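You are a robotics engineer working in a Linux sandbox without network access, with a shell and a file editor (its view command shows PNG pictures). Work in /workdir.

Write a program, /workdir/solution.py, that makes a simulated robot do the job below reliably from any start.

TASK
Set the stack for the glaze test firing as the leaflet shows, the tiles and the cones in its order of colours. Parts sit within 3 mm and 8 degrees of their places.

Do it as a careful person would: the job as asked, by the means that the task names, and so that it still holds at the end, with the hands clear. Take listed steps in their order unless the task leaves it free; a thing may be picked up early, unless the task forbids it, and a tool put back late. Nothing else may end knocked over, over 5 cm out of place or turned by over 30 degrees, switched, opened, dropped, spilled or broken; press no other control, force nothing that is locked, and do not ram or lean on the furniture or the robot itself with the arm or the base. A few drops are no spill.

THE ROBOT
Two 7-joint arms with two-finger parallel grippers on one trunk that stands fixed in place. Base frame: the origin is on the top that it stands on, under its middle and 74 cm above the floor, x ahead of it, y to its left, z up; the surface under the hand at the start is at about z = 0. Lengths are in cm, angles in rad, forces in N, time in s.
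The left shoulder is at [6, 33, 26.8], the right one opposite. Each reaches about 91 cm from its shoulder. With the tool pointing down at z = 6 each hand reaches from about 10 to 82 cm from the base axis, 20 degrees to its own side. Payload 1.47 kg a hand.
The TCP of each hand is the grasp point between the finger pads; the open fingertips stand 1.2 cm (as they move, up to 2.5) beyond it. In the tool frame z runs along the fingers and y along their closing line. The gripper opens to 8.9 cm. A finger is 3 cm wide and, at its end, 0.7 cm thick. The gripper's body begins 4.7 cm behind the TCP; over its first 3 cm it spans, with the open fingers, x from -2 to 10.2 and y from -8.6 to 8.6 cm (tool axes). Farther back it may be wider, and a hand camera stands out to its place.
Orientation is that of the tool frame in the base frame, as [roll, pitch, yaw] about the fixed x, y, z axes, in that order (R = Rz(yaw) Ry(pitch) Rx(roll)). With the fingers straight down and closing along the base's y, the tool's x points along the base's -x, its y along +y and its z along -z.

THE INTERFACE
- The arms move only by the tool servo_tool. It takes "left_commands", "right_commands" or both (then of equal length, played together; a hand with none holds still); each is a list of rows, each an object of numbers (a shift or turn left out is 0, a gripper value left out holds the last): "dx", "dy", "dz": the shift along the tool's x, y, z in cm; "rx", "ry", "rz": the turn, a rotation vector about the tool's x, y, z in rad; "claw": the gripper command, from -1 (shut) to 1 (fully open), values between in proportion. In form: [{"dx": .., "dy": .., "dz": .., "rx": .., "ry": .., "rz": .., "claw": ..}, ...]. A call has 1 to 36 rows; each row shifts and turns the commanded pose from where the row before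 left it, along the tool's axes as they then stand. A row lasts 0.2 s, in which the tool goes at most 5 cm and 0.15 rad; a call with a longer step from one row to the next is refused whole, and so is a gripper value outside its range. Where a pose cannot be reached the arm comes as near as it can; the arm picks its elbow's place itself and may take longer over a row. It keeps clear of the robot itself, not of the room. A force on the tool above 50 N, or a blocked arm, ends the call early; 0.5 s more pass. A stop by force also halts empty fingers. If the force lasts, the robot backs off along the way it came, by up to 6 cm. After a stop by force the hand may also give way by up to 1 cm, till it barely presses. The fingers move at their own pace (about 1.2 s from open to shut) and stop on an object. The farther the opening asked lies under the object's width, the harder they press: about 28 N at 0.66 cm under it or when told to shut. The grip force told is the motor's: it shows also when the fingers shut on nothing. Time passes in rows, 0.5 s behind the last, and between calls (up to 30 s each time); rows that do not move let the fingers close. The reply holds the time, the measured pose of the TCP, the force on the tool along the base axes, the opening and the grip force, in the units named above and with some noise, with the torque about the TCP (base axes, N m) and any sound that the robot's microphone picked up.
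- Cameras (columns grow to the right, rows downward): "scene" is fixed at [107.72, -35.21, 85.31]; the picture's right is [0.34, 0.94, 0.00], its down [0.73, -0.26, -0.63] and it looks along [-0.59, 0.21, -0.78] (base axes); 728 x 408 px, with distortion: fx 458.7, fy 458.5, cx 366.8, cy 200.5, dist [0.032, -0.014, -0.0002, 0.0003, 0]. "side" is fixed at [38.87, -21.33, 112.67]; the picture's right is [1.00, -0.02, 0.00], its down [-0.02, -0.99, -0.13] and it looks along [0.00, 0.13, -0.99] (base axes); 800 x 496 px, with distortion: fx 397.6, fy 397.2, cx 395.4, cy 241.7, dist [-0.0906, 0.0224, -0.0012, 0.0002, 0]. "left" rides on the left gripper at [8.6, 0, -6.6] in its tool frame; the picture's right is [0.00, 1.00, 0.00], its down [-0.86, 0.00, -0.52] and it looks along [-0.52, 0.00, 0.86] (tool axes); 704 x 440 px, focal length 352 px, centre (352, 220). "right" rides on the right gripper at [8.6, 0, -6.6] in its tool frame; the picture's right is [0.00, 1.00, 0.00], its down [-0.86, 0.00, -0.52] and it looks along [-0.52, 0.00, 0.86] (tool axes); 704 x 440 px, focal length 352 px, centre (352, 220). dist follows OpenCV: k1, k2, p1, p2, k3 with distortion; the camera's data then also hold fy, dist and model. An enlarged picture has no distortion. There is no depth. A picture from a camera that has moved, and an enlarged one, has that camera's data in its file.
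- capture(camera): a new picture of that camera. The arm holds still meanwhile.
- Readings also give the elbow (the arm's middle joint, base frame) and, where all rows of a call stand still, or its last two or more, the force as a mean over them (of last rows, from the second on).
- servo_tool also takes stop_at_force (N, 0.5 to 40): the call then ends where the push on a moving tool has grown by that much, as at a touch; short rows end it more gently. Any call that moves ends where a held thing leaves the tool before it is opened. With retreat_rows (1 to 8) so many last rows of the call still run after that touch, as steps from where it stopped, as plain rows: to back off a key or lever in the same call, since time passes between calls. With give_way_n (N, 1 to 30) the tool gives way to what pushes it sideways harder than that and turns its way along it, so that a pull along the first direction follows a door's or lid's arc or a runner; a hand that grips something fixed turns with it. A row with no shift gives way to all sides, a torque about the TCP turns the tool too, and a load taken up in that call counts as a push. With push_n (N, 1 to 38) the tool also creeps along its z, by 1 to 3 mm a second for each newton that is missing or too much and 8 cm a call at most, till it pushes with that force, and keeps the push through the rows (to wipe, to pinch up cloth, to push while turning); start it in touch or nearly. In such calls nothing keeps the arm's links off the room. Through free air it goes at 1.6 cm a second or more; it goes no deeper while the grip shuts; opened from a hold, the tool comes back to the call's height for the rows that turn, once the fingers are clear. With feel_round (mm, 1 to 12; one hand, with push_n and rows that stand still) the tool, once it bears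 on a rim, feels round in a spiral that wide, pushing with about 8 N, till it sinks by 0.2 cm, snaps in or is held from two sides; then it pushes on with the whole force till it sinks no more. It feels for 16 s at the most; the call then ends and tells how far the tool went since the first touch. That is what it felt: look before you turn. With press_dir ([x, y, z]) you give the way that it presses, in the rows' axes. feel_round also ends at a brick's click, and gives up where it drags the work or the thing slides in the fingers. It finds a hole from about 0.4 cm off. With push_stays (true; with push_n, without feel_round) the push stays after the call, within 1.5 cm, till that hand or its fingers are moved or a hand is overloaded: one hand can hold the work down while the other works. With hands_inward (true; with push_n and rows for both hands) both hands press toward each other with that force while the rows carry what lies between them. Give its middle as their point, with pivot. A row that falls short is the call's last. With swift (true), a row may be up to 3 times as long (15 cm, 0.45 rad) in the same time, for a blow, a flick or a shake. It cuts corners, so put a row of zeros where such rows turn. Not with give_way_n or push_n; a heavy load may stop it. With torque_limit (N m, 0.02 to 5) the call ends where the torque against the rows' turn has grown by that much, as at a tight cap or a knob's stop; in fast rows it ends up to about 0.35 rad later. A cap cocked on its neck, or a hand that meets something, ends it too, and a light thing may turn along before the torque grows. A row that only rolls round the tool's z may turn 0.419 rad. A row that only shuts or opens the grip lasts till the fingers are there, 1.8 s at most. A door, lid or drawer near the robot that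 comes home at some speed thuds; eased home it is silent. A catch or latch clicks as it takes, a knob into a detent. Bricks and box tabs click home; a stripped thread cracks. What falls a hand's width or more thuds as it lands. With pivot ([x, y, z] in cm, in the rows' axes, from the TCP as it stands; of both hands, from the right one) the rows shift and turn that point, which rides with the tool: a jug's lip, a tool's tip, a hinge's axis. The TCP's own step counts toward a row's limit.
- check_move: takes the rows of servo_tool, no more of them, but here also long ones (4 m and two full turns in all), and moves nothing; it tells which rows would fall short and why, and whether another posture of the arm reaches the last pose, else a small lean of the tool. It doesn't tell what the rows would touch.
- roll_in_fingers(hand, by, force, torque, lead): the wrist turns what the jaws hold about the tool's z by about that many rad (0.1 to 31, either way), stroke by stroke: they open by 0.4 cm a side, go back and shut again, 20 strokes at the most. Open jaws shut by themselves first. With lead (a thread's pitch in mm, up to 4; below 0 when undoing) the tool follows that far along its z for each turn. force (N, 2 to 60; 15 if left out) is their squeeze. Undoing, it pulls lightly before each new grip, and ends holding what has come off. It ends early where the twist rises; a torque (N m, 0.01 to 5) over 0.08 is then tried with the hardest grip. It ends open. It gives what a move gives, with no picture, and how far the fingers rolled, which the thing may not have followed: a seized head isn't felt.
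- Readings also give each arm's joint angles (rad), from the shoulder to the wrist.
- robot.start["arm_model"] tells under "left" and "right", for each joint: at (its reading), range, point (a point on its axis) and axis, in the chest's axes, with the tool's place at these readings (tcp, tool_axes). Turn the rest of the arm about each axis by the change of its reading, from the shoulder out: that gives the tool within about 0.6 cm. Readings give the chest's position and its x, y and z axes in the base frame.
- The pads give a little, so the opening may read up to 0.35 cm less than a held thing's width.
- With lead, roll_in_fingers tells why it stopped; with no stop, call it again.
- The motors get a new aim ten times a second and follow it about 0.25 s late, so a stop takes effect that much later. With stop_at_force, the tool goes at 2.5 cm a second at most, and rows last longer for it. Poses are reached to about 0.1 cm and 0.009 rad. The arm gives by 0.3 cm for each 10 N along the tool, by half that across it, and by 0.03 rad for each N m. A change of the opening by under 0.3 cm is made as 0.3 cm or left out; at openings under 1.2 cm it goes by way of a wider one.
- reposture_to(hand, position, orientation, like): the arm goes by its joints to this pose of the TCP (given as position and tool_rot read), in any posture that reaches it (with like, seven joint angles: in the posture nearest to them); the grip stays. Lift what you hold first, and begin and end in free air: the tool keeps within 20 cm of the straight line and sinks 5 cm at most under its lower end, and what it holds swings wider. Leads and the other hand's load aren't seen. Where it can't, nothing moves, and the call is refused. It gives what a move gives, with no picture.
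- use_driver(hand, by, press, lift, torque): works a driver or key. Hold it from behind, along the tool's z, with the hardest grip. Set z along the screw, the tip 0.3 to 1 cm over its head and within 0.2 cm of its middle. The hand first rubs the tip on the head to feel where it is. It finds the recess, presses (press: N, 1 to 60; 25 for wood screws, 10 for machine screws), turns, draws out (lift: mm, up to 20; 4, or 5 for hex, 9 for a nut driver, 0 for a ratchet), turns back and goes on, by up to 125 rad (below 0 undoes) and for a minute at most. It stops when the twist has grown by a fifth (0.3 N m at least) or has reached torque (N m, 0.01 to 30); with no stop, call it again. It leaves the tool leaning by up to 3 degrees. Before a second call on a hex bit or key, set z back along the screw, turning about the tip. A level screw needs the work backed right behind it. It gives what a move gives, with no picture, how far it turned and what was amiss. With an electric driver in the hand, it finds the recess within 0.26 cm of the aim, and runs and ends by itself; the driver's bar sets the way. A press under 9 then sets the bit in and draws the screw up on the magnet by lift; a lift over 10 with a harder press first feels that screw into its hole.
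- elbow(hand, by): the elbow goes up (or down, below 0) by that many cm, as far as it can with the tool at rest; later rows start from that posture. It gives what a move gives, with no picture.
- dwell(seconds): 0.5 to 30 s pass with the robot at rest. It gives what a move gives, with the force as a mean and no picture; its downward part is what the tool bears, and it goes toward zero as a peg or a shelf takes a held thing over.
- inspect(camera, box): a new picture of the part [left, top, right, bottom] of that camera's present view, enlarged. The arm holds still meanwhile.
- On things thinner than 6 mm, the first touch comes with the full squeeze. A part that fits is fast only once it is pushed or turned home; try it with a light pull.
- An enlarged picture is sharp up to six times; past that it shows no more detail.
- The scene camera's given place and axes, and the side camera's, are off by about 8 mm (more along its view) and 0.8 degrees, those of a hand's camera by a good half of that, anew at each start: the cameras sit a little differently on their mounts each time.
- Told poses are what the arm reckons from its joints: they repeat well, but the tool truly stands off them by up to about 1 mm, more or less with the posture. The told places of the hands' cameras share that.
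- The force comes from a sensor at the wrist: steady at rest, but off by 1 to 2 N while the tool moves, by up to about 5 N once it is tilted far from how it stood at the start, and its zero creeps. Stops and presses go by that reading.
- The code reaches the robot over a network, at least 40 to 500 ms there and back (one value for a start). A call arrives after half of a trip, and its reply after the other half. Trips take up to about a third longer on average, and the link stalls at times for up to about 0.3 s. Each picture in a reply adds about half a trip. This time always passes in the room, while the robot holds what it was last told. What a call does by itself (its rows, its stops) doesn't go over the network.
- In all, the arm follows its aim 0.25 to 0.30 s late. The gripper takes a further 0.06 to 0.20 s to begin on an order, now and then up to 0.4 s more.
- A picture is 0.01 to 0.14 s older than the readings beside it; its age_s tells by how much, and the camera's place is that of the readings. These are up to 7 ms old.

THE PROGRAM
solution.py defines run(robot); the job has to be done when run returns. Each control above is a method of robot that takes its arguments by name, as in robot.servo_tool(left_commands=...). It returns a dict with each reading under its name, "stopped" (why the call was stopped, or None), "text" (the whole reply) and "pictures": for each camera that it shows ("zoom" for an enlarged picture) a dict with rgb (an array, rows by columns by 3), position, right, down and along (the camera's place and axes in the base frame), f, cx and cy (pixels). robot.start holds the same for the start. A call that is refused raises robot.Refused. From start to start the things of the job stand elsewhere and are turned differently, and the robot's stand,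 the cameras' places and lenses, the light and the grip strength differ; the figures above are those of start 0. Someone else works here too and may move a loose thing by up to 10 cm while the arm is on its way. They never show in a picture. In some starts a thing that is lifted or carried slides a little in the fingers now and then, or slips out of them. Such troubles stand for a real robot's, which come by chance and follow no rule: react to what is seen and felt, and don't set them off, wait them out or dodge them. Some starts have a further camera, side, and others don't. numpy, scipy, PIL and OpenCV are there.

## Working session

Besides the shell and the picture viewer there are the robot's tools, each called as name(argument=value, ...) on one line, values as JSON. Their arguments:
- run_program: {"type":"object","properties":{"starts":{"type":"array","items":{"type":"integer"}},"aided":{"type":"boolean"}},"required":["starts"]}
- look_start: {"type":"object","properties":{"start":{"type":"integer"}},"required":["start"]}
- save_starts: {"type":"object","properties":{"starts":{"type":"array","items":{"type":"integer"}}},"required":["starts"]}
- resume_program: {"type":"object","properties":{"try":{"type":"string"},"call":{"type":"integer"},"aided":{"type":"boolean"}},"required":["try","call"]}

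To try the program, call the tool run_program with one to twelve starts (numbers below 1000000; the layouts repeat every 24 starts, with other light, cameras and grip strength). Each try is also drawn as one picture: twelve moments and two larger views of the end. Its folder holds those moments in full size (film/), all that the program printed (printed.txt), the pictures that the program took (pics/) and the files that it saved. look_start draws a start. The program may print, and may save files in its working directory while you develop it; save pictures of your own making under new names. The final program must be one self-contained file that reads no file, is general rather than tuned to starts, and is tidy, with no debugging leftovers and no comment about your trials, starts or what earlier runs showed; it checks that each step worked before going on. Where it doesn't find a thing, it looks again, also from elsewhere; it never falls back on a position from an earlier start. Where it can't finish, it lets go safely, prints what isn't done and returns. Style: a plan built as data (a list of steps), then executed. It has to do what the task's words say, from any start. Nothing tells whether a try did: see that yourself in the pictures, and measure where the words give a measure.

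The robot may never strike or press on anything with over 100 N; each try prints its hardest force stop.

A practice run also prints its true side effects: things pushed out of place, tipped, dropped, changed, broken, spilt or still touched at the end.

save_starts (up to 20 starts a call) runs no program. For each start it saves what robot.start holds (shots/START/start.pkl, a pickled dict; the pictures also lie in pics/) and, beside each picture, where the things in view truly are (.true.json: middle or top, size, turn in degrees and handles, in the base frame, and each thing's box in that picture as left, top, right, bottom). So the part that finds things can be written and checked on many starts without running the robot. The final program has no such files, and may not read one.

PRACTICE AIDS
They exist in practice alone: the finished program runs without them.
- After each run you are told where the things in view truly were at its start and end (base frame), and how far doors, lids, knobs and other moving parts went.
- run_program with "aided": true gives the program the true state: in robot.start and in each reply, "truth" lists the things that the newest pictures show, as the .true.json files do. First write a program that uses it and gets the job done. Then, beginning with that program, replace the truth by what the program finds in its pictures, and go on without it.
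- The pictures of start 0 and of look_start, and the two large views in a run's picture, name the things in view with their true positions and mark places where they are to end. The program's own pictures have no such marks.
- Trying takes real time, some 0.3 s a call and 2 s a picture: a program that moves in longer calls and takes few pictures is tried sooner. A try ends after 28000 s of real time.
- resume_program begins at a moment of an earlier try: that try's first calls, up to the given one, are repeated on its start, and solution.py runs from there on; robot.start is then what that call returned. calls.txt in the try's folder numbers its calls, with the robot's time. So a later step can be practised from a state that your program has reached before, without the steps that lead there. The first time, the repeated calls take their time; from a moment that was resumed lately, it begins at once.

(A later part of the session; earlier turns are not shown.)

```bash
cd /workdir && cat src/50_space.py src/55_grips.py src/60_rig.py
```

```text
# ------------------------------------------------------------------------ room to move in

TRAVEL_ROOM = 2.0       # kept around the hand and its load on free moves
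TIGHT_ROOM = 0.15       # kept around the fingers beside a part
ARM_ROOM = 1.2          # kept around the arm's links on top of either
LOW_ELBOW = 1.2         # past this lean of the upper arm the robot raises its elbow by itself
FAR = 5.0               # more room than this does not matter

# The camera mast between the arms, and the space behind the robot's table.
MAST = [Solid(corners) for corners in (
    cylinder(5.1, 0, 4.2, corners=12), cylinder(3.8, 4, 7.2, corners=12),
    box((-11, 7.7), (-3, 3), (6.8, 9.7)),
    np.vstack([ring(2.3, 9, x=-1, corners=8), ring(2.3, 70, x=-15.6, corners=8)]),
    box((-24, 8), (-10, 10), (62, 100)))]
BEHIND = Solid(box((-100, -28), (-100, 100), (-1, 32)))


def wall_solids(wall):
    """The wall and the shelf on it, from the pose of the table's back edge (x into the wall)."""
    return [Solid(box(xs, (-200, 200), zs)).moved(wall)
            for xs, zs in (((1, 100), (-10, 200)), ((-21, 100), (71, 200)))]


def nearest(solids, points, reach):
    """Each point's distance from the solids, up to that reach."""
    distance = np.full(len(points), float(reach))
    order = np.argsort(points[:, 2])
    x, y, z = points[order].T
    for solid in solids:
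        low, high = solid.low - reach, solid.high + reach
        a, b = np.searchsorted(z, (low[2], high[2]))
        near = order[a:b][(x[a:b] > low[0]) & (x[a:b] < high[0])
                          & (y[a:b] > low[1]) & (y[a:b] < high[1])]
        if len(near):
            distance[near] = np.minimum(distance[near], solid.distance(points[near]))
    return distance


class Space:
    """The room that an arm has among solids, above a floor and beside the other arm's spheres.

    load is what the hand holds, as a thing in the tool's axes.
    """

    def __init__(self, arm, solids, spheres, width, load=None, floor=0.0):
        self.arm, self.solids, self.spheres, self.floor, self.load = arm, solids, spheres, floor, load
        self.points, self.extra = hand_skin(round(width, 1))
        self.bulk = HAND_SOLIDS[:3]
        if load:
            more = skin(load.solids, max(1.2, load.kind.radius / 6))
            self.points, self.extra = np.vstack([self.points, more]), np.r_[self.extra, 0 * more[:, 0]]
            self.bulk = self.bulk + load.solids
        self.peaks = np.vstack([s.corners[::len(s.corners) // 9 + 1] for s in solids])

    def hand_room(self, tools):
        points = apply(tools, self.points)
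        room = nearest(self.solids + self.arm.column, points.reshape(-1, 3), TRAVEL_ROOM + 1)
        room = np.minimum(room.reshape(points.shape[:2]), points[..., 2] - self.floor) - self.extra
        pose, peak = np.nonzero(length(self.peaks - tools[:, None, :3, 3]) < 25)
        local = np.einsum("nji,nj->ni", tools[pose, :3, :3], self.peaks[peak] - tools[pose, :3, 3])
        room = room.min(1)
        np.minimum.at(room, pose, nearest(self.bulk, local, TRAVEL_ROOM + 1))
        return room

    def arm_room(self, q):
        centres, tools = self.arm.spheres(q)
        links, radii = self.arm.links, self.arm.radii
        outer = centres[:, links < 7]
        room = nearest(self.solids, outer.reshape(-1, 3), FAR + 7).reshape(outer.shape[:2])
        room = np.minimum(room, outer[..., 2] - self.floor * (links[links < 7] > 4))
        room = (room - radii[links < 7]).min(1)
        outer = centres[:, (links > 4) & (links < 7)]
        column = self.arm.column[0].distance(outer.reshape(-1, 3)).reshape(outer.shape[:2])
        room = np.minimum(room, column.min(1) - 5)
        if self.load:
            corners = apply(tools @ self.load.pose, self.load.kind.corners[:8])
            centres = np.concatenate([centres, corners], 1)
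            links, radii = np.r_[links, [7] * 8], np.r_[radii, [1] * 8]
        for these, (those, sizes) in (
                (links > 0, self.spheres),
                (links > 5, (centres[:, links < 4], radii[links < 4] - 1)),
                (links > 6, (centres[:, links == 4], radii[links == 4] - 1))):
            apart = length(centres[:, these, None] - those[..., None, :, :])
            room = np.minimum(room, (apart - radii[these, None] - sizes).min((1, 2)))
        return room - ARM_ROOM

    def room(self, q):
        room = self.arm_room(q)
        free = room > -2
        if free.any():
            room[free] = np.minimum(room[free], self.hand_room(self.arm.tool(q[free])))
        return room

    def lean(self, tools):
        """How far a shelf in the hand leans; any other load may lean as it likes."""
        if not self.load or self.load.kind is not TOP_SHELF:
            return np.zeros(len(tools))
        return np.arccos((tools @ self.load.pose)[:, 2, 2].clip(-1, 1))

    def passable(self, starts, ends):
        """Which of these straight moves of the joints are clear and keep to the arm's rules."""
        first, last = self.arm.tool(starts)[:, :3, 3], self.arm.tool(ends)[:, :3, 3]
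        rooms = np.c_[self.room(starts), self.room(ends)] - 0.3
        sweep = np.abs(ends - starts) @ (40, 40, 30, 30, 15, 15, 8)
        good = np.ones(len(starts), bool)
        for parts in 2 ** np.arange(1, 8):
            index = np.repeat(np.flatnonzero(good & (sweep / parts > 1.5)), parts // 2)
            if not len(index):
                break
            share = np.resize(np.arange(1, parts, 2) / parts, len(index))[:, None]
            q = starts[index] + share * (ends - starts)[index]
            tools, a, b = self.arm.tool(q), first[index], last[index]
            tcp = tools[:, :3, 3]
            along = np.sum((tcp - a) * (b - a), axis=1) / (length(b - a) ** 2 + 1e-6)
            fine = ((length(tcp - a - along.clip(0, 1)[:, None] * (b - a)) < 16)
                    & (tcp[:, 2] > np.minimum(a[:, 2], b[:, 2]) - 3.5) & (self.lean(tools) < 0.14))
            good[index[~fine]] = False
            needed = (rooms[index] + 0.05 * sweep[index, None] * np.c_[share, 1 - share]).min(1)
            index, q, needed = (a[good[index]] for a in (index, q, needed))
            if len(index):
                good[index[self.room(q) < needed.clip(max=TRAVEL_ROOM)]] = False
        return good

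    def raised(self, q, height):
        tools = self.arm.tool(q)
        for share in (0.25, 0.5, 0.75, 1):
            q = self.arm.follow(q, at(z=height * share) @ tools, 1)
        return q

    def waypoints(self, start, goal, spread, random):
        """Free postures scattered round the way between two postures."""
        ends = np.array([start, goal])
        high = [self.raised(ends, height) for height in (6, 12, 22)]
        share = random.uniform(0, 1, (90, 1)).round(1)
        q = high[1][0] + share * (high[1][1] - high[1][0]) + random.normal(0, spread, (90, 7))
        for _ in range(4 if self.load and self.load.kind is TOP_SHELF else 0):
            loads = self.arm.tool(q) @ self.load.pose
            level = frame(spin(2, np.arctan2(loads[:, 1, 0], loads[:, 0, 0])), loads[:, :3, 3])
            q = self.arm.follow(q, level @ inverse(self.load.pose), 2)
        q = np.vstack([*high, q])
        q = q[(self.arm.room_in_joints(q) > 0.12) & (self.lean(self.arm.tool(q)) < 0.05)
              & (np.abs(q[:, 1]) < max(LOW_ELBOW, *np.abs(ends[:, 1])))]
        return q[self.room(q) > TRAVEL_ROOM + 0.4] if len(q) else q

    def route(self, start, goal, random, direct=True):
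        """Postures that lead from start to goal by clear moves, or None."""
        if direct and self.passable(start[None], goal[None])[0]:
            return [goal]
        trees = [[(0.0, [start])], [(0.0, [goal])]]
        tried = {(0, 0)}
        for spread in (0.15, 0.3, 0.45, 0.6, 0.8, 0.5, 1.0, 0.7, 1.2):
            samples = self.waypoints(start, goal, spread, random)
            for tree in trees if len(samples) else ():
                costs, tips = np.array([c for c, _ in tree]), np.array([p[-1] for _, p in tree])
                prices = travel_time(samples[:, None], tips)
                parents = (prices + 0.2 * costs).argmin(1)
                for n in np.flatnonzero(self.passable(tips[parents], samples)):
                    cost, path = tree[parents[n]]
                    tree.append((cost + prices[n, parents[n]], path + [samples[n]]))
            (out, a), (back, b) = ((np.array([c for c, _ in t]), np.array([p[-1] for _, p in t]))
                                   for t in trees)
            joins = travel_time(a[:, None], b)
            ranking = np.argsort(joins * 2 + out[:, None] + back, axis=None)
            pairs = (divmod(int(n), len(b)) for n in ranking)
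            pairs = list(itertools.islice((pair for pair in pairs if pair not in tried), 80))
            tried.update(pairs)
            i, j = np.reshape(pairs, (-1, 2)).T.astype(int)
            joined = self.passable(a[i], b[j]) if pairs else np.zeros(0, bool)
            if joined.any():
                best = np.where(joined, joins[i, j] + out[i] + back[j], np.inf).argmin()
                return self.shortened(trees[0][i[best]][1] + trees[1][j[best]][1][::-1], direct)
        return None

    def shortened(self, path, direct):
        """The path without its start and without the postures that can be left out."""
        path, kept, here = np.array(path), [], 0
        while here < len(path) - 1:
            clear = self.passable(np.tile(path[here], (len(path) - here - 1, 1)), path[here + 1:])
            clear[-1] &= direct or here > 0
            here += 1 + max(np.flatnonzero(clear), default=0)
            kept.append(path[here])
        return kept


def travel_time(a, b):
    """About how many seconds a move between postures takes."""
    change = np.abs(a - b)
    return 1.2 * change.any(-1) + 0.8 * change.max(-1) + 0.5 * change @ (1, 1, 0.8, 0.8, 0.5, 0.5, 0.1)


# ------------------------------------------------------------------- grips and approaches

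PLAY = 1.4              # the jaws open this much wider than the part
STAND_OFF = 7.0         # a look from close by is taken this far back along the fingers
SHELF_BITE = 2.6        # the pads reach this far over a shelf's edge
SHELF_OPENING = 4.2

# tool is the tool's pose in the part's axes while the part is carried.
Grip = namedtuple("Grip", "tool width cost")
# A way of meeting a part at a pose. grip is the tool's pose in the part's axes; empty and
# loaded are the tool's poses from the part outward; the postures are those at their ends.
Station = namedtuple("Station", "cost grip empty loaded opening empty_posture loaded_posture")


def grips_of(kind):
    """The ways to hold a part, the plainest first."""
    grips = []
    if kind is TOP_SHELF:
        for yaw, half, cost in ((0, 10.25, 0), (np.pi / 2, 8, 2)):
            for roll in (np.pi / 2, -np.pi / 2):
                axes = pointing(yaw - roll, 0, roll)
                tcp = (0, 0, 0.45) - axes[:, 2] * (half - SHELF_BITE + fingertip_reach(0.9))
                grips.append(Grip(frame(axes, tcp), 0.9, cost))
    for hold, tilt in itertools.product(kind.holds, np.radians(np.arange(-60, 91, 15))):
        for yaw in (0, np.pi) if kind.turns in (1, 3) else (0,):
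            axes = pointing(yaw, tilt)
            pad = (-0.8 * np.sign(tilt), 0, fingertip_reach(hold.width) - (0.8 if tilt else 1.0))
            cost = (4 if tilt > 0 else -6) * tilt + 3 * tilt ** 2
            grips.append(Grip(frame(axes, hold.point - axes @ pad), hold.width, cost))
    return sorted(grips, key=lambda grip: grip.cost)


def symmetries(kind):
    count = kind.turns or 24
    return frame(spin(2, np.arange(count) * 2 * np.pi / count))


def rise_of(kind):
    """How far a part is lifted straight up, to be clear of where it sits."""
    return 2.5 if kind is not TOP_SHELF else 1.5


def ways(kind, pose, grip):
    """The tool's poses from a part outward, empty and loaded, and the opening to come with."""
    tool = pose @ grip.tool
    if kind is not TOP_SHELF:
        above = at(z=rise_of(kind)) @ tool
        way = [tool, above, above @ at(z=-STAND_OFF / 2), above @ at(z=-STAND_OFF)]
        return way, way, grip.width + PLAY
    if pose[2, 3] > 6:
        loaded = [at(z=z) @ tool for z in (0, rise_of(kind), 3.5, 6)]
        return [tool @ at(z=-z) for z in (0, 3, 6, 9)], loaded, grip.width + PLAY
    return shelf_pickup(pose, grip)


def shelf_pickup(pose, grip):
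    """The ways for a shelf that lies too low for a level hand.

    The tilted jaws wedge its edge, and flatten as they raise it about the far end of its rest.
    """
    inward = grip.tool[:3, 2]
    ahead = frame(np.c_[inward, np.cross((0, 0, 1), inward), (0, 0, 1)])
    axes, ahead = (inverse(ahead) @ grip.tool)[:3, :3], pose @ ahead
    edge, hinge = (-10.25, 4.7) if abs(inward[0]) > 0.7 else (-8, 5.1)

    def jaws(lift, wedge):
        """The shelf leans by lift, and the jaws by wedge against it."""
        width = (0.9 + SHELF_BITE * max(0, np.sin(wedge))) / np.cos(wedge)
        tilted = spin(1, wedge)
        tcp = (edge, 0, 0) + tilted @ (SHELF_BITE - fingertip_reach(width), 0, width / 2)
        return ahead @ at(hinge) @ frame(spin(1, lift)) @ at(-hinge) @ frame(tilted @ axes, tcp)

    arc = [jaws(lift, wedge) for lift, wedge in np.radians(np.linspace((0, 40), (16, -2), 7))]
    level = at(z=11) @ pose @ grip.tool
    loaded = arc + [at(z=3) @ arc[-1], between(at(z=3) @ arc[-1], level, 0.5), level]
    return [arc[0] @ at(z=-z) for z in (0, 3, 6.5, 10)], loaded, SHELF_OPENING


def stations(kind, pose, grip, space_for):
    """The stations at which an arm can meet a part with that grip, the cheapest first.

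    space_for(width, load, also) gives the arm's space without the part, plus the things in also.
    """
    grips = [grip._replace(tool=turn @ grip.tool) for turn in symmetries(kind)]
    empty, loaded, opening = map(np.array, zip(*(ways(kind, pose, g) for g in grips)))
    bare = space_for(opening[0], None, [Thing(kind, pose)])
    full = space_for(grip.width, Thing(kind, inverse(grip.tool)), [])
    arm = bare.arm
    rooms = [space.hand_room(way.reshape(-1, 4, 4)).reshape(way.shape[:2]) for space, way in (
        (bare, empty), (full, loaded[:, -3:]), (space_for(grip.width, None, []), loaded[:, :-3]))]
    hand_room = np.hstack(rooms).min(1)
    usable = np.flatnonzero((hand_room > TIGHT_ROOM) & (rooms[0][:, -1] > 1) & (rooms[1][:, -1] > 1))
    index, q = arm.postures(empty[usable, 0], max(32, 200 // len(grips)))
    if not len(index):
        return []
    index, room = usable[index], bare.arm_room(q)
    index, q, room = index[room > 0], q[room > 0], room[room > 0]
    slack, ends, swing = arm.room_in_joints(q), [], 0
    for way, space in ((empty, bare), (loaded, full)):
        end = q
        for n in range(1, way.shape[1] if len(q) else 0):
            end = arm.follow(end, way[index, n])
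            missed = np.maximum(*gap(arm.tool(end), way[index, n])) > 0.02
            slack = np.minimum(slack, arm.room_in_joints(end) - missed)
            room = np.minimum(room, space.arm_room(end))
        ends.append(end)
        swing = swing + np.abs(end - q).max(1)
    cost = (grip.cost + 3 * swing + 25 * (0.4 - slack).clip(0) + 1.5 * (4 - room).clip(0)
            + 8 * (0.7 - hand_room[index]).clip(0) + 15 * (np.abs(q[:, 1]) - LOW_ELBOW).clip(0))
    good = np.flatnonzero((slack > 0.1) & (room > 0))
    return [Station(cost[n], grips[index[n]], empty[index[n]], loaded[index[n]], opening[0],
                    ends[0][n], ends[1][n]) for n in good[np.argsort(cost[good])][:150]]


# ----------------------------------------------------------------------- driving the arms

class Rig:
    """The arms and cameras, with their latest readings and what each hand holds."""

    def __init__(self, robot):
        self.robot, self.readings = robot, dict(robot.start)
        self.arms = {hand: Arm(robot.start, hand) for hand in HANDS}
        self.cameras = {name: Camera() for name in ("scene", *HANDS)}
        self.loads = dict.fromkeys(HANDS)

    def call(self, control, **arguments):
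        try:
            reply = getattr(self.robot, control)(**arguments)
        except self.robot.Refused as refusal:
            raise Trouble(f"the robot refused: {refusal}") from refusal
        self.readings.update(reply)
        return reply

    def tool(self, hand):
        return frame(Rotation.from_euler("xyz", self.readings[f"{hand}_tool_rot"]).as_matrix(),
                     self.readings[f"{hand}_position"])

    def posture(self, hand):
        return self.readings[f"{hand}_joint angles"] * self.arms[hand].sign

    def width(self, hand):
        return float(np.clip(self.readings[f"{hand}_width"], 0, FULL_OPENING))

    def screens(self, hand=None, posture=None):
        """The robot as it stands, or with one arm in another posture."""
        solids, centres, radii = list(MAST), [], []
        for name, arm in self.arms.items():
            q = posture if name == hand else self.posture(name)
            tool = arm.tool(q) if name == hand else self.tool(name)
            gripper = finger_solids(round(self.width(name), 1)) + HAND_SOLIDS[:2]
            solids += arm.column + [solid.moved(tool) for solid in gripper]
            centres.append(arm.spheres(q[None])[0][0, arm.links < 7])
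            radii.append(arm.radii[arm.links < 7])
        return Screens(solids, np.vstack(centres), np.concatenate(radii))

    def view(self, name, picture=None):
        picture = picture or self.call("capture", camera=name)["pictures"][name]
        return View(picture, self.cameras[name], self.screens())

    def jaws(self, hand, width):
        """Opens or shuts the jaws to a width; with 0 they grip."""
        self.call("servo_tool", **{f"{hand}_commands": [{"claw": 2 * width / FULL_OPENING - 1}]})

    def glide(self, hand, poses, pace, guard=None):
        """Moves the tool through the poses, pace cm a row. Returns why it stopped, or None."""
        rows, here = [], self.tool(hand)
        for pose in poses:
            distance, angle = gap(here, pose)
            count = max(1, int(np.ceil(max(distance / pace, angle / min(0.12, 0.06 * pace)))))
            path = [between(here, pose, n / count) for n in range(count + 1)]
            for a, b in itertools.pairwise(path):
                step = inverse(a) @ b
                values = (*step[:3, 3], *rotation_vector(step[:3, :3]))
                rows.append(dict(zip(("dx", "dy", "dz", "rx", "ry", "rz"), map(float, values))))
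            here = pose
        options = {"stop_at_force": guard} if guard else {}
        for n in range(0, len(rows), 36):
            stopped = self.call("servo_tool", **{f"{hand}_commands": rows[n:n + 36]}, **options)["stopped"]
            if stopped:
                return stopped
        return None

    def swing(self, hand, posture):
        """Moves the arm by its joints. Returns why it stopped, or None."""
        arm = self.arms[hand]
        tool = arm.tool(posture)
        return self.call("reposture_to", hand=hand, position=tool[:3, 3].tolist(),
                         orientation=Rotation.from_matrix(tool[:3, :3]).as_euler("xyz").tolist(),
                         like=(posture * arm.sign).tolist())["stopped"]
```

```bash
cd /workdir && cat src/70_bench.py src/75_planner.py src/99_run.py
```

```text
# ------------------------------------------------------------------- what is on the table

LEAFLET_HEIGHT, PART_HEIGHT = 27.0, 7.0
LOOSE_KINDS = [TOP_SHELF, SETTER, PLAQUE, CUP, *TILES.values(), PROP, EXTENSION, *CONES.values()]
MOUNT_SPREAD = (0.45, 0.45, 0.45, 0.008, 0.008, 0.008)
ARM_SPREAD = (0.07, 0.07, 0.07, 0.002, 0.002, 0.002)


class Bench:
    """What is known of the table and its things, and the arms' moves among them."""

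    def __init__(self, rig):
        self.rig, self.table, self.things = rig, None, []
        self.floor = LEAFLET_HEIGHT         # the hands stay above all that is not found yet
        self.random = np.random.default_rng(0)
        self.first_views = {name: rig.view(name, rig.robot.start["pictures"][name])
                            for name in rig.cameras}
        self.views = list(self.first_views.values())

    def of_kind(self, kind):
        return [thing for thing in self.things if thing.kind is kind]

    def others(self, *things):
        return [thing for thing in self.things if thing not in things]

    def space(self, hand, width, load, things, alone=False):
        """An arm's space among these things; if it is alone, the other arm will make way."""
        other = self.rig.arms[other_hand(hand)]
        solids = [*MAST, BEHIND, *other.column, *(s for thing in things for s in thing.solids)]
        solids += wall_solids(self.table.edge) if self.table else []
        spheres = other.spheres(self.rig.posture(other_hand(hand))[None])[0][0], other.radii + 1.5
        if alone:
            spheres = other.shoulder[None], np.array([16.0])
        return Space(self.rig.arms[hand], solids, spheres, width, load, self.floor)

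    def space_now(self, hand):
        return self.space(hand, self.rig.width(hand), self.rig.loads[hand], self.things)

    def travel(self, hand, goal):
        """Takes an arm to a posture by clear moves."""
        direct = True
        for _ in range(5):
            space = self.space_now(hand)
            route = space.route(self.rig.posture(hand), goal, self.random, direct)
            if route is None:
                raise Trouble(f"no clear way for the {hand} arm")
            for n, posture in enumerate(route):
                if n and not space.passable(self.rig.posture(hand)[None], posture[None])[0]:
                    break
                try:
                    stopped = self.rig.swing(hand, posture)
                except Trouble:
                    direct = False
                    break
                if stopped:
                    raise Trouble(f"the {hand} arm was stopped: {stopped}")
            else:
                return
        raise Trouble(f"the {hand} arm does not get there")

    def make_way(self, hand, points):
        """Moves an arm well clear of the points, unless it is so already."""
        arm, draw, count = self.rig.arms[hand], self.random.uniform, 200
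        places = arm.shoulder + np.c_[draw(-35, 40, (count, 2)), draw(5, 25, count)]
        tools = frame(pointing(draw(-np.pi, np.pi, count), draw(0, 0.6, count)), places)
        q, now = arm.postures(tools, 12)[1], self.rig.posture(hand)
        q = np.vstack([now, q[(arm.room_in_joints(q) > 0.3) & (np.abs(q[:, 1]) < LOW_ELBOW)]])
        centres = arm.spheres(q)[0][:, arm.links > 2]
        apart = cKDTree(points).query(centres)[0].min(1)
        if apart[0] > 22:
            return
        merit = apart.clip(max=32) - 2 * travel_time(q, now)
        order = np.flatnonzero(apart > apart[0] + 1)
        order = order[np.argsort(-merit[order])][:300]
        space = self.space_now(hand)
        order = order[(space.arm_room(q[order]) > 3.5) & (space.room(q[order]) > TRAVEL_ROOM + 0.5)]
        for n in order[:12:2]:
            if space.route(now, q[n], self.random):
                self.travel(hand, q[n])
                return

    def viewpoints(self, hand, points, needs, distances, yaw):
        """Postures for a look at the points, with how much of their needs each would meet."""
        arm, space, draw = self.rig.arms[hand], self.space_now(hand), self.random.uniform
        count = 70
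        yaws = draw(-np.pi, np.pi, count) if yaw is None else yaw + draw(-0.4, 0.4, count)
        eyes = frame(pointing(yaws, draw(-0.6, 0.3, count), draw(-0.3, 0.3, count))) @ HAND_CAMERA
        aims = points[self.random.choice(len(points), count, p=needs / needs.sum())]
        middle = np.average(points, 0, needs)
        aims = middle + (aims - middle) * draw(0, 1, (count, 1)) * (np.ptp(points) > 0)
        eyes[:, :3, 3] = aims - draw(*distances, (count, 1)) * (eyes[:, :3, :3] @ (0, -0.15, 1))
        tools = eyes @ inverse(HAND_CAMERA)
        tools = tools[space.hand_room(tools) > TRAVEL_ROOM + 0.5]
        index, q = arm.postures(tools, 16)
        good = (arm.room_in_joints(q) > 0.25) & (np.abs(q[:, 1]) < LOW_ELBOW)
        index, q = index[good], q[good]
        good = space.arm_room(q) > 3 if len(q) else []
        index, q = index[good], q[good]
        times = travel_time(q, self.rig.posture(hand))
        things = Screens([solid for thing in self.things for solid in thing.solids])
        for n in np.unique(index):
            best = np.where(index == n, times, np.inf).argmin()
            view = copy.copy(self.first_views[hand])
            view.told, view.screens = tools[n] @ HAND_CAMERA, self.rig.screens(hand, q[best])
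            met = shown(view, points, things) @ needs
            yield met / (1 + 0.04 * times[best]), hand, q[best]

    def look_over(self, points, needs, distances, hands=HANDS, yaw=None):
        """Goes to where a hand camera shows the points best; returns its view, or None."""
        options = [option for hand in hands if not self.rig.loads[hand]
                   for option in self.viewpoints(hand, points, needs, distances, yaw)]
        for met, hand, posture in sorted(options, key=lambda option: -option[0])[:6]:
            if met > 0 and self.space_now(hand).route(self.rig.posture(hand), posture, self.random):
                try:
                    self.travel(hand, posture)
                    return self.rig.view(hand)
                except Trouble as trouble:
                    print(f"Choosing another viewpoint: {trouble}.")
        return None

    def look_at(self, things, distances, hands=HANDS, yaw=None):
        points = np.vstack([apply(thing.pose, thing.kind.corners) + (0, 0, 0.3) for thing in things])
        points = points[::len(points) // 200 + 1]
        return self.look_over(points, np.ones(len(points)), distances, hands, yaw)

    def measure_table(self):
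        """Balances the cameras and measures the table from all views so far."""
        for camera in self.rig.cameras.values():
            camera.balance([view for view in self.views if view.camera is camera])
        views = [view for view in self.views if view.camera.table is not None]
        self.table = measure_table(views) or self.table
        return self.table

    def hand_views(self):
        return [view for view in self.views if view.camera is not self.rig.cameras["scene"]
                and view.camera.table is not None]

    def find_wall(self):
        """Finds the wall in the first pictures; if need be the wrists turn to look around."""
        for hand in HANDS:
            tool = self.rig.tool(hand)
            if tool[2, 3] < self.floor + 5:
                self.rig.glide(hand, [at(z=self.floor + 5 - tool[2, 3]) @ tool], 3)
        turns = {hand: -1.5 * np.sign(self.rig.posture(hand)[6]) for hand in HANDS}
        for hand in HANDS * 3:
            if self.measure_table():
                return
            self.rig.swing(hand, self.rig.posture(hand) + np.eye(7)[6] * turns[hand])
            self.views.append(self.rig.view(hand))
        raise Trouble("the table's back edge is not seen")

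    def cover(self, views, times, distances, most, area=None):
        """Adds views until an area, or all of the table within reach, is seen so many times."""
        left = np.inf
        for _ in range(most):
            points = (self.table.area(3) if area is None else area).reshape(-1, 3) + (0, 0, 2)
            reach = np.min([length(points - arm.shoulder) for arm in self.rig.arms.values()], 0)
            weights = (reach < 105) / (1 + (length(points - (40, 0, 0)) / 60) ** 6)
            things = Screens([solid for thing in self.of_kind(LEAFLET) for solid in thing.solids])
            count = sum((shown(view, points, things) for view in views), np.zeros(len(points)))
            needs = weights * (count < times) * 0.4 ** count / weights.sum()
            note("cover", len(views), round(needs.sum(), 3))  #D
            if needs.sum() < 0.04 or 0.2 > needs.sum() > left - 0.015:
                break
            left = needs.sum()
            view = self.look_over(points, needs, distances)
            if view:
                views.append(view)
                self.views.append(view)
            if not self.things:
                self.measure_table()
        return views

    def add(self, kind):
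        """Finds as many things of a kind as are still missing. Returns whether all are there."""
        missing = kind.count - len(self.of_kind(kind))
        stand, turns = kind.stands, None
        if kind is LEAFLET:
            stand, turns = at(yaw=yaw_of(self.table.edge) - np.pi / 2), [-0.14, 0, 0.14]
        if missing:
            area = self.table.area(0.5 if kind.radius < 10 else 1.5)
            found = find(kind, [stand], self.hand_views(), self.things, area, missing, turns)
            note("add", kind.name, [(*t.pose[:3, 3].round(2), round(np.degrees(yaw_of(t.pose)), 1), round(t.score, 2)) for t in found])  #D
            self.things += found
        return len(self.of_kind(kind)) == kind.count

    def add_all(self, kinds):
        """Finds the things, with further views from elsewhere for as long as some are missing."""
        for _ in range(4):
            missing = [kind.name for kind in kinds if not self.add(kind)]
            if not missing:
                return
            self.cover([], 1, (30, 45), 6)
        raise Trouble(f"not found: {', '.join(missing)}")

    def calibrate(self):
        """Learns how each hand camera sits on its mount, from all round the marked shelf."""
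        shelf, close = self.of_kind(BOTTOM_SHELF)[0], []
        for hand in HANDS:
            self.make_way(other_hand(hand), shelf.middle + grid(12, 1) + (0, 0, 35))
            for yaw in np.arange(4) * np.pi / 2:
                view = self.look_at([shelf], (22, 32), [hand], yaw)
                close += [view] if view else []
        self.views += close
        views = self.hand_views()
        freedoms = {self.rig.cameras[hand]: freedom(MOUNT_SPREAD) for hand in HANDS}
        freedoms[shelf] = on_table(shelf, 3, 0.3, 0)
        fit([shelf], views, self.things, freedoms, (1.5, 1.2, 0.8, 0.5))
        freedoms.update({view: freedom(ARM_SPREAD) for view in views})
        support = fit([shelf], views, self.things, freedoms, (0.4, 0.3, 0.15, 0.15))[shelf]
        note("calibrated", len(close), support, [(c.pose[:3, 3].round(2), rotation_vector(c.pose[:3, :3]).round(4)) for c in self.rig.cameras.values()], shelf.pose[:2, 3], np.degrees(yaw_of(shelf.pose)))  #D
        if support.share < 0.4:
            raise Trouble("the marked shelf is not seen clearly")

    def add_furniture(self):
        """Adds what the parts sit on, and the empty stand for the cones."""
        tiles = [self.of_kind(kind)[0].pose for kind in TILES.values()]
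        rack = Thing(RACK, at(*np.median(tiles, 0)[:2, 3], yaw=yaw_of(tiles[0])))
        settle(rack, self.hand_views(), self.things)
        rest = Thing(SHELF_REST, self.of_kind(TOP_SHELF)[0].pose @ inverse(TOP_SHELF.stands))
        self.things += [rack, rest]
        self.add(CONE_STAND)

    def read_order(self, kinds, places):
        """The order of colours in which the leaflet draws some parts at these places."""
        leaflet = self.of_kind(LEAFLET)[0]
        sheet = leaflet.pose @ SHEET_AXES
        points = apply(sheet, np.array([(x, y, -0.4) for x, y in places]))
        views = self.hand_views()
        for _ in range(5):
            order = drawn_order(kinds, apply(sheet, np.c_[places, (0, 0, 0)]), sheet, views)
            if order:
                return order
            view = self.look_over(points, np.ones(3), (22, 35), yaw=yaw_of(leaflet.pose) + np.pi / 2)
            views = [view] if view else []
        raise Trouble("the leaflet is not legible")

    def survey(self):
        """Finds the wall, the leaflet and all parts, and calibrates the hand cameras."""
        self.find_wall()
        self.cover(self.hand_views(), 2, (42, 60), 9)
        self.add_all([LEAFLET, BOTTOM_SHELF])
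        self.floor = PART_HEIGHT
        self.calibrate()
        settle(self.of_kind(LEAFLET)[0], self.hand_views(), self.things)
        self.add_all(LOOSE_KINDS)
        self.add_furniture()
        self.floor = 0.0


def drawn_order(kinds, points, sheet, views):
    """The order of the kinds whose colours best match the points on a sheet, if it is plain."""
    hues = {colour: np.mean(COLOURS[colour][1], 0)[:2] for colour in kinds}
    mean = np.mean(list(hues.values()), 0)
    around = grid(0.08, 1) @ sheet[:3, :3].T
    scores = dict.fromkeys(itertools.permutations(kinds), 0.0)
    for view in views:
        rays = points - view.eye[:3, 3]
        sharpness = (rays @ sheet[:3, 2] / length(rays) ** 2).min() * view.focal[0]
        if sharpness > 6 and view.sees((points[:, None] + 8 * around).reshape(-1, 3)).all():
            rgb = pick(view.rgb, view.project(points[:, None] + around)[0]).mean(1)
            seen = tones(rgb / view.camera.table * 100)[:, :2]
            seen -= seen.mean(0)
            for order in scores:
                wanted = np.array([hues[colour] - mean for colour in order])
                scores[order] = max(scores[order], np.sum(seen * wanted)
                                    / (np.linalg.norm(wanted) * (np.linalg.norm(seen) + 0.02)))
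    note("order", {"".join(c[0] for c in o): round(s, 2) for o, s in scores.items()})  #D
    second, best = sorted(scores, key=scores.get)[-2:]
    plain = scores[best] > max(0.8, scores[second] + 0.1)
    return [kinds[colour] for colour in best] if plain else None


def shown(view, points, things):
    """Which points a view shows from near and steeply enough."""
    eye = view.eye[:3, 3]
    far = length(points - eye)
    return view.sees(points, things) & (far < 75) & (eye[2] - points[:, 2] > 0.55 * far)


# ---------------------------------------------------------------------- planning a transfer

# way holds the postures that the arm will pass through.
Transfer = namedtuple("Transfer", "cost hand source target way")


def spaces_for(bench, hand, things, alone):
    return lambda width, load, also: bench.space(hand, width, load, things + also, alone)


def candidates(bench, thing, goal, things):
    """The cheapest pairs of stations at which one arm can take a thing and set it down."""
    options = []
    for grip, hand in itertools.product(grips_of(thing.kind), HANDS):
        if len(options) > 12 and grip.cost + 12 > min(option.cost for option in options):
            break
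        space_for = spaces_for(bench, hand, things, True)
        sources = stations(thing.kind, thing.pose, grip, space_for)
        targets = stations(thing.kind, goal, grip, space_for) if sources else []
        if targets:
            starts, ends = (np.array([s.loaded_posture for s in group]) for group in (sources, targets))
            reach = [s.cost + 0.6 * travel_time(s.empty_posture, bench.rig.posture(hand)) for s in sources]
            costs = travel_time(starts[:, None], ends) + np.c_[reach] + [t.cost for t in targets]
            for _ in range(5):
                i, j = np.unravel_index(costs.argmin(), costs.shape)
                if costs[i, j] < np.inf:
                    options.append(Transfer(costs[i, j], hand, sources[i], targets[j], None))
                costs[np.ix_(length(starts - starts[i]) < 1.5, length(ends - ends[j]) < 1.5)] = np.inf
    return sorted(options, key=lambda option: option.cost)


def plan_transfer(bench, thing, goal, things):
    """The cheapest transfer of a thing among the others for which there are clear routes."""
    for option in candidates(bench, thing, goal, things)[:14]:
        _, hand, source, target, _ = option
        load = Thing(thing.kind, inverse(source.grip.tool))
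        legs = [(bench.space(hand, source.grip.width, load, things, True),
                 source.loaded_posture, target.loaded_posture),
                (bench.space(hand, source.opening, None, things + [thing], True),
                 bench.rig.posture(hand), source.empty_posture)]
        way = []
        for space, start, end in legs:
            route = space.route(start, end, bench.random)
            if not route:
                break
            way += [np.linspace(a, b, 8) for a, b in itertools.pairwise([start, *route])]
        else:
            return option._replace(way=np.vstack(way))
    return None


def run(robot):
    bench = Bench(Rig(robot))
    try:
        bench.survey()
        note([k.name for k in bench.read_order(TILES, DRAWN_TILES) + bench.read_order(CONES, DRAWN_CONES)])
    finally:
        import pickle
        pickle.dump(dict(things=[(t.kind.name, t.pose) for t in bench.things], table=bench.table and (bench.table.edge, bench.table.low, bench.table.high), rests=bench.rests, cams={n: (c.pose, c.table) for n, c in bench.rig.cameras.items()}, views=[v.pose for v in bench.views]), open("survey.pkl", "wb"))
```

```bash
cd /workdir && cat src/40_view.py src/45_fit.py
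```

```text
# ------------------------------------------------------------------------------ pictures

# Each material's spread in hue, and its tones from light to shade as redness, yellowness
# and log brightness, all taken against the table's.
COLOURS = {
    "table": (0.009, [(0.02, 0.008, 0.2), (-0.012, -0.006, -0.05), (0.003, 0.02, -0.8)]),
    "white": (0.008, [(0.02, -0.025, 0.7), (0.028, -0.012, 0.25)]),
    "cream": (0.009, [(0.033, 0.018, 0.6), (0.042, 0.038, 0.15), (0.06, 0.09, -0.3)]),
    "tan": (0.012, [(0.08, 0.08, 0.45), (0.09, 0.11, 0.05), (0.125, 0.18, -0.5)]),
    "brown": (0.016, [(0.11, 0.05, -0.1), (0.12, 0.09, -0.5), (0.17, 0.13, -1.1)]),
    "orange": (0.018, [(0.19, 0.155, 0.3), (0.22, 0.19, 0), (0.3, 0.27, -0.7)]),
    "red": (0.025, [(0.33, 0.15, -0.1), (0.36, 0.18, -0.5), (0.47, 0.25, -0.9)]),
    "green": (0.025, [(-0.16, 0.02, 0), (-0.2, 0.04, -0.6)]),
    "blue": (0.03, [(-0.07, -0.29, 0.1), (-0.1, -0.31, -0.5)]),
    "yellow": (0.025, [(0.06, 0.24, 0.2), (0.1, 0.32, -0.4)]),
    "pink": (0.02, [(0.16, -0.01, 0.3), (0.21, 0.06, -0.2), (0.29, 0.1, -0.6)]),
    "grey": (0.01, [(0.008, -0.055, -0.2), (0.02, -0.02, -0.7)]),
    "teal": (0.02, [(-0.11, -0.12, 0), (-0.14, -0.12, -0.6)]),
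    "black": (0.02, [(0.02, -0.03, -1.3), (0.03, 0.02, -2)]),
}
TONE_LOW, TONE_STEP, TONE_BINS = np.array([(-0.28, -0.38, -2), (0.005, 0.005, 0.15), (160, 150, 21)])


def tones(rgb):
    """Redness, yellowness and log brightness of pixels."""
    red, green, blue = np.moveaxis(rgb + 4, -1, 0)
    total = red + green + blue
    return np.stack([(red - green) / total, (red + green - 2 * blue) / (2 * total),
                     np.log(total / 3)], -1)


def colour_chances():
    """For each material, the chance that a pixel in each bin of tones shows it."""
    grid = (np.indices(TONE_BINS.astype(int)).reshape(3, -1).T + 0.5) * TONE_STEP + TONE_LOW
    weights = {}
    for colour, (spread, line) in COLOURS.items():
        scale = np.array([spread, spread, 0.2])
        nearest = np.inf
        for a, b in itertools.pairwise(line / scale):
            offset = grid / scale - a
            share = (offset @ (b - a) / length(b - a) ** 2).clip(0, 1)
            nearest = np.minimum(nearest, length(offset - share[:, None] * (b - a)))
        weights[colour] = (1 + nearest ** 2 / 8) ** -6
    total = sum(weights.values()) + 3e-4
    return {colour: (weight / total).astype(np.float32) for colour, weight in weights.items()}


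CHANCES = colour_chances()


class Screens:
    """Solids and spheres that may stand in a line of sight."""

    def __init__(self, solids=(), centres=np.zeros((0, 3)), radii=np.zeros(0)):
        self.solids, self.centres, self.radii = list(solids), centres, radii
        self.low, self.high = np.reshape([(s.low, s.high) for s in solids], (-1, 2, 3)).swapaxes(0, 1)

    def hide(self, eye, points, grown=0.1):
        rays, centres = points - eye, self.centres - eye
        far = length(rays)[:, None]
        along = (rays @ centres.T / far).clip(0, far)
        hidden = (length(centres) ** 2 - along ** 2 < self.radii ** 2).any(1)
        near = ((self.low < np.maximum(points.max(0), eye) + 0.2)
                & (self.high > np.minimum(points.min(0), eye) - 0.2))
        for index in np.flatnonzero(near.all(1)):
            hidden |= self.solids[index].hides(eye, points, grown)
        return hidden


class Camera:
    """What stays the same in a camera's pictures: its seat on its mount and its colour cast."""

    def __init__(self):
        self.pose, self.table = np.eye(4), None

    def balance(self, views):
        """Takes the table's colour from the space ahead of the robot."""
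        ahead = box(np.arange(0, 70), np.arange(-40, 40), (0,))
        rgb = np.vstack([pick(view.rgb, view.project(ahead[view.sees(ahead)])[0]) for view in views])
        rgb = rgb[(rgb.min(1) > 25) & (rgb[:, 2] < 0.95 * rgb[:, 1]) & (rgb[:, 0] < 1.16 * rgb[:, 1])]
        if len(rgb) > 100:
            tone = tones(rgb) / (0.022, 0.022, 0.6)
            greenness = 0.3 * tone[:, 1] - tone[:, 0]
            near = np.abs(greenness - np.percentile(greenness, 88)) < 0.3
            for _ in range(4):
                near = length(tone - np.median(tone[near], axis=0)) < 1
            self.table = np.median(rgb[near], axis=0)


def pick(image, pixels):
    """The image's values at pixels (..., 2), interpolated."""
    flat = pixels.reshape(-1, 2).astype(np.float32)
    rows = np.resize(flat, (len(flat) // 1000 + 1, 1000, 2))
    values = cv2.remap(image, rows, None, cv2.INTER_LINEAR, borderMode=cv2.BORDER_REPLICATE)
    values = values.reshape((-1,) + image.shape[2:])[:len(flat)]
    return values.reshape(pixels.shape[:-1] + image.shape[2:]).astype(np.float32)


class View:
    """A picture and the robot as it stood then. Its pose is the error of the arm's reckoning."""

    def __init__(self, picture, camera, screens):
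        self.camera, self.screens, self.pose = camera, screens, np.eye(4)
        axes = np.c_[picture["right"], picture["down"], picture["along"]]
        self.told = frame(Rotation.from_matrix(axes).as_matrix(), picture["position"])
        self.focal = np.array([picture["f"], picture.get("fy", picture["f"])])
        self.centre = np.array([picture["cx"], picture["cy"]]) - 0.5
        self.rgb = picture["rgb"]
        if "dist" in picture:
            lens = np.r_[np.c_[np.diag(self.focal), self.centre], [(0, 0, 1)]]
            self.rgb = cv2.undistort(self.rgb, lens, np.array(picture["dist"]))

    @property
    def eye(self):
        return self.told @ self.camera.pose @ self.pose

    def bins(self):
        """The bin of each pixel's tone."""
        rgb = cv2.GaussianBlur(self.rgb.astype(np.float32), (0, 0), 0.8)
        tone = tones(rgb * np.float32(self.camera.table.mean() / self.camera.table))
        usual = np.log(self.camera.table.mean())
        table = (length(tone[..., :2]) < 0.012) & (np.abs(tone[..., 2] - usual) < 0.7)
        tone[..., 2] -= np.median(tone[table, 2]) if table.mean() > 0.03 else usual
        index = ((tone - TONE_LOW) / TONE_STEP).clip(0, TONE_BINS - 1).astype(np.int32)
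        return np.ravel_multi_index(np.moveaxis(index, -1, 0), TONE_BINS.astype(int)).astype(np.int32)

    def chance(self, colour, pixels):
        """The chance that the pixels show that material."""
        return pick(chance_map(self, colour), pixels)

    def project(self, points):
        """The pixels of points, and their depths."""
        local = apply(inverse(self.eye), points)
        return local[..., :2] / local[..., 2:].clip(0.1) * self.focal + self.centre, local[..., 2]

    def frames(self, points):
        pixels, depth = self.project(points)
        size = np.array(self.rgb.shape[1::-1])
        return (depth > 2) & (pixels > 4).all(-1) & (pixels < size - 5).all(-1)

    def sees(self, points, *screens):
        seen = self.frames(points)
        for screen in (self.screens, *screens):
            if seen.any():
                seen[seen] = ~screen.hide(self.eye[:3, 3], points[seen])
        return seen


@functools.lru_cache(maxsize=32)
def chance_map(view, colour):
    return CHANCES[colour][view.bins]


# ------------------------------------------------------------ finding and measuring things

def edges_in_view(view, kind, pose, screens, outline_only=False):
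    """The edge points of a thing that a view shows: their numbers, their places, their
    outward normals in the picture, and the share of the outline that they make up."""
    edges, eye = kind.edges, view.eye
    local = (inverse(pose) @ eye)[:3, 3]
    facing = (edges.faces[..., :3] @ local + edges.faces[..., 3] > 0).sum(1)
    if outline_only:
        index = np.flatnonzero((facing == 1) & (edges.colours != ""))
        index = index[::len(index) // 90 + 1]
    else:
        sharp = np.sum(edges.faces[:, 0, :3] * edges.faces[:, 1, :3], axis=1) < 0.6
        index = np.flatnonzero((facing == 1) | (facing == 2) & sharp)
    whole = len(index)
    for solid in kind.solids:
        index = index[~solid.hides(local, edges.points[index], -0.02)]
    index = index[view.sees(apply(pose, edges.points[index]), screens)]
    across = np.cross(edges.points[index] - local, edges.lines[index])
    across *= np.sign(np.sum(across * (local - edges.middles[index]), axis=1))[:, None]
    normals = across @ pose[:3, :3].T @ eye[:3, :2]
    normals /= length(normals)[:, None] + 1e-9
    colours = np.where(facing[index] == 1, edges.colours[index], "")
    return index, apply(pose, edges.points[index]), normals, colours, len(index) / max(whole, 1)


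def match(kind, pose, shifts, views, screens, slack):
    """How well the colours in the views agree with the pose after each shift; 1 at best."""
    total, weight = np.zeros(len(shifts)), 0.15
    for view in views:
        index, points, normals, colours, share = edges_in_view(view, kind, pose, screens, True)
        if len(index) < 6:
            continue
        inward = apply(pose, kind.edges.middles[index]) - points
        pixels, depth = view.project(points + shifts[:, None])
        outer = pixels + normals * np.maximum(2.5, slack * view.focal[0] / depth.clip(2))[..., None]
        depths = np.minimum(np.where(index % 2, 1.5, 4) * slack / length(inward), 0.5)
        inner = view.project(points + inward * depths[:, None] + shifts[:, None])[0]
        agreement = np.zeros(depth.shape)
        for colour in set(colours):
            own = colours == colour
            agreement[:, own] = view.chance(colour, inner[:, own]) - view.chance(colour, outer[:, own])
        total += share * agreement.mean(1)
        weight += share
    return total / weight


def trace(view, pixels, normals, colours, reach):
    """How far along each normal the nearest strong edge lies (pixels), and how clear it is."""
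    step = max(0.5, reach / 10)
    offsets = np.arange(-int(reach / step) - 5, int(reach / step) + 6) * step
    line = pixels[:, None] + offsets[:, None] * normals[:, None]
    aside = normals[:, None, ::-1] * (-1.3, 1.3)
    rgb = pick(view.rgb, np.stack([line - aside, line, line + aside])).mean(0)
    contrast = rgb @ np.array([(0.33, 0.34, 0.33), (1.2, -1.2, 0), (0, 1, -1)]).T
    slope = length(gaussian_filter1d(contrast, max(1.0, 0.9 / step), axis=1, order=1)) / step
    merit = np.sqrt(slope) * np.exp(-(offsets / reach) ** 2 / 2)
    for colour in set(colours) - {""}:
        own = colours == colour
        chance = view.chance(colour, line[own])
        merit[own] *= 0.4 + (np.roll(chance, 5, axis=1) - np.roll(chance, -5, axis=1)).clip(0)
    peak = (slope > np.roll(slope, 1, axis=1)) & (slope >= np.roll(slope, -1, axis=1))
    merit *= peak & (np.abs(offsets) <= reach)
    best, rows = merit.argmax(1).clip(1, len(offsets) - 2), np.arange(len(pixels))
    before, top, after = (slope[rows, best + k] for k in (-1, 0, 1))
    finer = (after - before) / (2 * (2 * top - before - after).clip(1e-6))
    clear = ((top * max(1, step) - 1.2) / 3).clip(0, 1) * (merit[rows, best] > 0)
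    return offsets[best] + step * finer.clip(-0.5, 0.5), clear


def freedom(spreads, about=np.eye(4)):
    """The twists by which a pose may be off, from six spreads along and about some axes."""
    axes, point = about[:3, :3], about[:3, 3]
    return np.block([[axes, np.cross(point, axes.T).T], [np.zeros((3, 3)), axes]]) * spreads


def on_table(thing, shift, turn, height=0.05):
    """The freedom of a thing that lies on something level."""
    spreads = (shift, shift, height, 0, 0, turn if thing.kind.turns or thing.pose[2, 2] < 0.9 else 0)
    return freedom(spreads, inverse(thing.pose) @ at(*thing.middle))


def fit(things, views, others, freedoms, reaches=(0.6, 0.3, 0.15)):
    """Moves the things, views and cameras in freedoms until the edges meet those seen.

    Returns for each thing the share of its visible edge points that were met, and their count.
    """
    slots = {block: slice(6 * n, 6 * n + 6) for n, block in enumerate(freedoms)}
    state, support = np.zeros(6 * len(slots)), {}
    for reach in reaches:
        rows, misses, weights, scales, owners = [np.zeros((0, len(state)))], [[]], [[]], [[]], []
        for thing in things:
            screens = Screens([s for other in {*things, *others} - {thing} for s in other.solids])
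            for view in views:
                index, points, normals, colours, _ = edges_in_view(view, thing.kind, thing.pose, screens)
                if len(index) < 3:
                    continue
                pixels, depth = view.project(points)
                size = depth / view.focal[0]
                miss, clear = trace(view, pixels, normals, colours, max(2.5, reach / np.median(size)))
                local = apply(inverse(view.eye), points)
                pull = np.c_[normals, -np.sum(normals * local[:, :2], axis=1) / depth]
                own = pull @ view.eye[:3, :3].T @ thing.pose[:3, :3]
                by_view = -np.c_[pull, np.cross(local, pull)]
                row = np.zeros((len(index), len(state)))
                for block, slope in ((thing, np.c_[own, np.cross(thing.kind.edges.points[index], own)]),
                                     (view, by_view), (view.camera, by_view)):
                    if block in slots:
                        row[:, slots[block]] = slope @ freedoms[block]
                rows.append(row)
                misses.append(miss * size)
                weights.append(clear * np.where((colours == "") & (reach > 0.35), 0.2, 1))
                scales.append(np.hypot(0.025, 0.6 * size))
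                owners += [thing] * len(index)
        rows, misses, weights, scales = map(np.concatenate, (rows, misses, weights, scales))
        step = np.zeros(len(state))
        for blur in reach * np.array([1, 0.5, 0.25, 0.1, 0.1]):
            trust = weights / (1 + (misses - rows @ step) ** 2 / (scales ** 2 + blur ** 2)) ** 2
            weighted = rows.T * trust / (2 * scales) ** 2
            step = np.linalg.solve(weighted @ rows + np.eye(len(state)), weighted @ misses - state)
        state += step
        for block, slot in slots.items():
            block.pose = block.pose @ twist(freedoms[block] @ step[slot])
        met = weights * np.exp(-((misses - rows @ step) / scales) ** 2 / 4)
        for thing in things:
            own = np.array([owner is thing for owner in owners], bool)
            support[thing] = Support(met[own].sum() / (own.sum() + 3), own.sum())
    return support


Support = namedtuple("Support", "share count")


def grid(step, count):
    """Level shifts on a square grid."""
    steps = np.arange(-count, count + 1) * step
    return box(steps, steps, (0,))


def search(kind, pose, views, others, spread, turns):
    """The best match for the pose, after level shifts up to spread and those turns about
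    the upright through its middle, as (score, thing)."""
    screens = Screens([solid for other in others for solid in other.solids])
    thing = Thing(kind, pose)
    views = [view for view in views if view.frames(apply(pose, kind.corners)).any()]
    for step in spread / 5 / 3 ** np.arange(2 + (spread > 6)):
        shifts, pivot = grid(step, 5), at(*thing.middle)
        poses = [pivot @ at(yaw=turn) @ inverse(pivot) @ thing.pose for turn in turns]
        scores = np.array([match(kind, p, shifts, views, screens, 0.7 * step) for p in poses])
        turn, shift = np.unravel_index(scores.argmax(), scores.shape)
        thing.pose = at(*shifts[shift]) @ poses[turn]
        turns = np.arange(-2, 3) * (turns[1] - turns[0]) / 2.5 if len(turns) > 1 else [0]
    return scores.max(), thing


def all_turns(kind, pose):
    """Turns about the upright that cover every look of a thing that lies like this."""
    count = kind.turns if pose[2, 2] > 0.9 else 1
    return np.arange(0, 2 * np.pi / count - 0.01, np.pi / 15) if count else [0.0]


def settle(thing, views, others):
    """Fits a thing's edges, also with the turns that its colours do not tell apart."""
    upright = thing.pose[2, 2] > 0.9
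    turns = {PLAQUE: (0, np.pi)}.get(thing.kind, (0,))
    if thing.kind.turns == 3 and upright:
        turns = np.arange(4) * np.pi / 6
    results, others = [], [other for other in others if other is not thing]
    reaches = [reach for reach in (2, 1.2, 0.6, 0.3, 0.15, 0.15) if reach < max(1, thing.kind.radius / 10)]
    for turn in turns:
        trial = Thing(thing.kind, thing.pose @ at(yaw=turn))
        freedoms = {trial: on_table(trial, 2, 0.5, 0.05 if upright else 0.2)}
        results.append((fit([trial], views, others, freedoms, reaches)[trial], trial.pose))
    support, thing.pose = max(results, key=lambda result: result[0].share)
    return support


def spots(kind, stand, views, area):
    """The places in an area (a grid of points) where the thing's colour gathers, best first."""
    middle = apply(stand, kind.coloured).mean(0)
    points = area + (0, 0, middle[2])
    votes, seen = np.zeros(area.shape[:2]), np.full(area.shape[:2], 0.3)
    for view in views:
        coarse = view.sees(points[1::3, 1::3].reshape(-1, 3)).reshape(points[1::3, 1::3].shape[:2])
        sees = cv2.resize(coarse.astype(np.uint8), area.shape[1::-1], interpolation=cv2.INTER_NEAREST)
        votes += sees * view.chance(kind.colour, view.project(points)[0])
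        seen += sees
    width = np.sort(np.ptp(kind.coloured, axis=0))[1] / length(area[0, 1] - area[0, 0])
    field, around = (cv2.GaussianBlur(votes / seen, (0, 0), width * k) for k in (0.25, 1.5))
    field -= around
    peaks = (field > 0.15) & (field == cv2.dilate(field, np.ones((2 * int(width * 0.7) + 1,) * 2)))
    order = np.argsort(-field[peaks])
    return area[peaks][order] - (middle[0], middle[1], 0)


def overlaps(thing, other):
    """Whether the core of a thing lies in another."""
    core = apply(thing.pose, (thing.kind.corners + thing.kind.middle) / 2)
    core = np.vstack([core, thing.middle])
    return any(solid.distance(core).min() < -0.1 for solid in other.solids)


def find(kind, stands, views, others, area, count=1, turns=None):
    """The best matches in the area for things of a kind that lie in one of these ways."""
    matches = []
    for stand in stands:
        free = [place for place in spots(kind, stand, views, area)
                if not any(overlaps(Thing(kind, at(*place) @ stand), other) for other in others
                           if other.kind.radius > kind.radius)]
        for place in free[:count + 3]:
            matches.append(search(kind, at(*place) @ stand, views, others,
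                                  max(1.5, 0.6 * kind.radius), turns or all_turns(kind, stand)))
    found = []
    for score, thing in sorted(matches, key=lambda pair: -pair[0])[:count + 3]:
        if score > 0.25:
            support = settle(thing, views, others)
            if support.share > 0.3 and not any(overlaps(thing, other) for other in others):
                found.append((score + support.share, thing))
    best = []
    for score, thing in sorted(found, key=lambda pair: -pair[0]):
        if len(best) < count and not any(overlaps(thing, other) for other in best):
            thing.score = score  #D
            best.append(thing)
    return best
```

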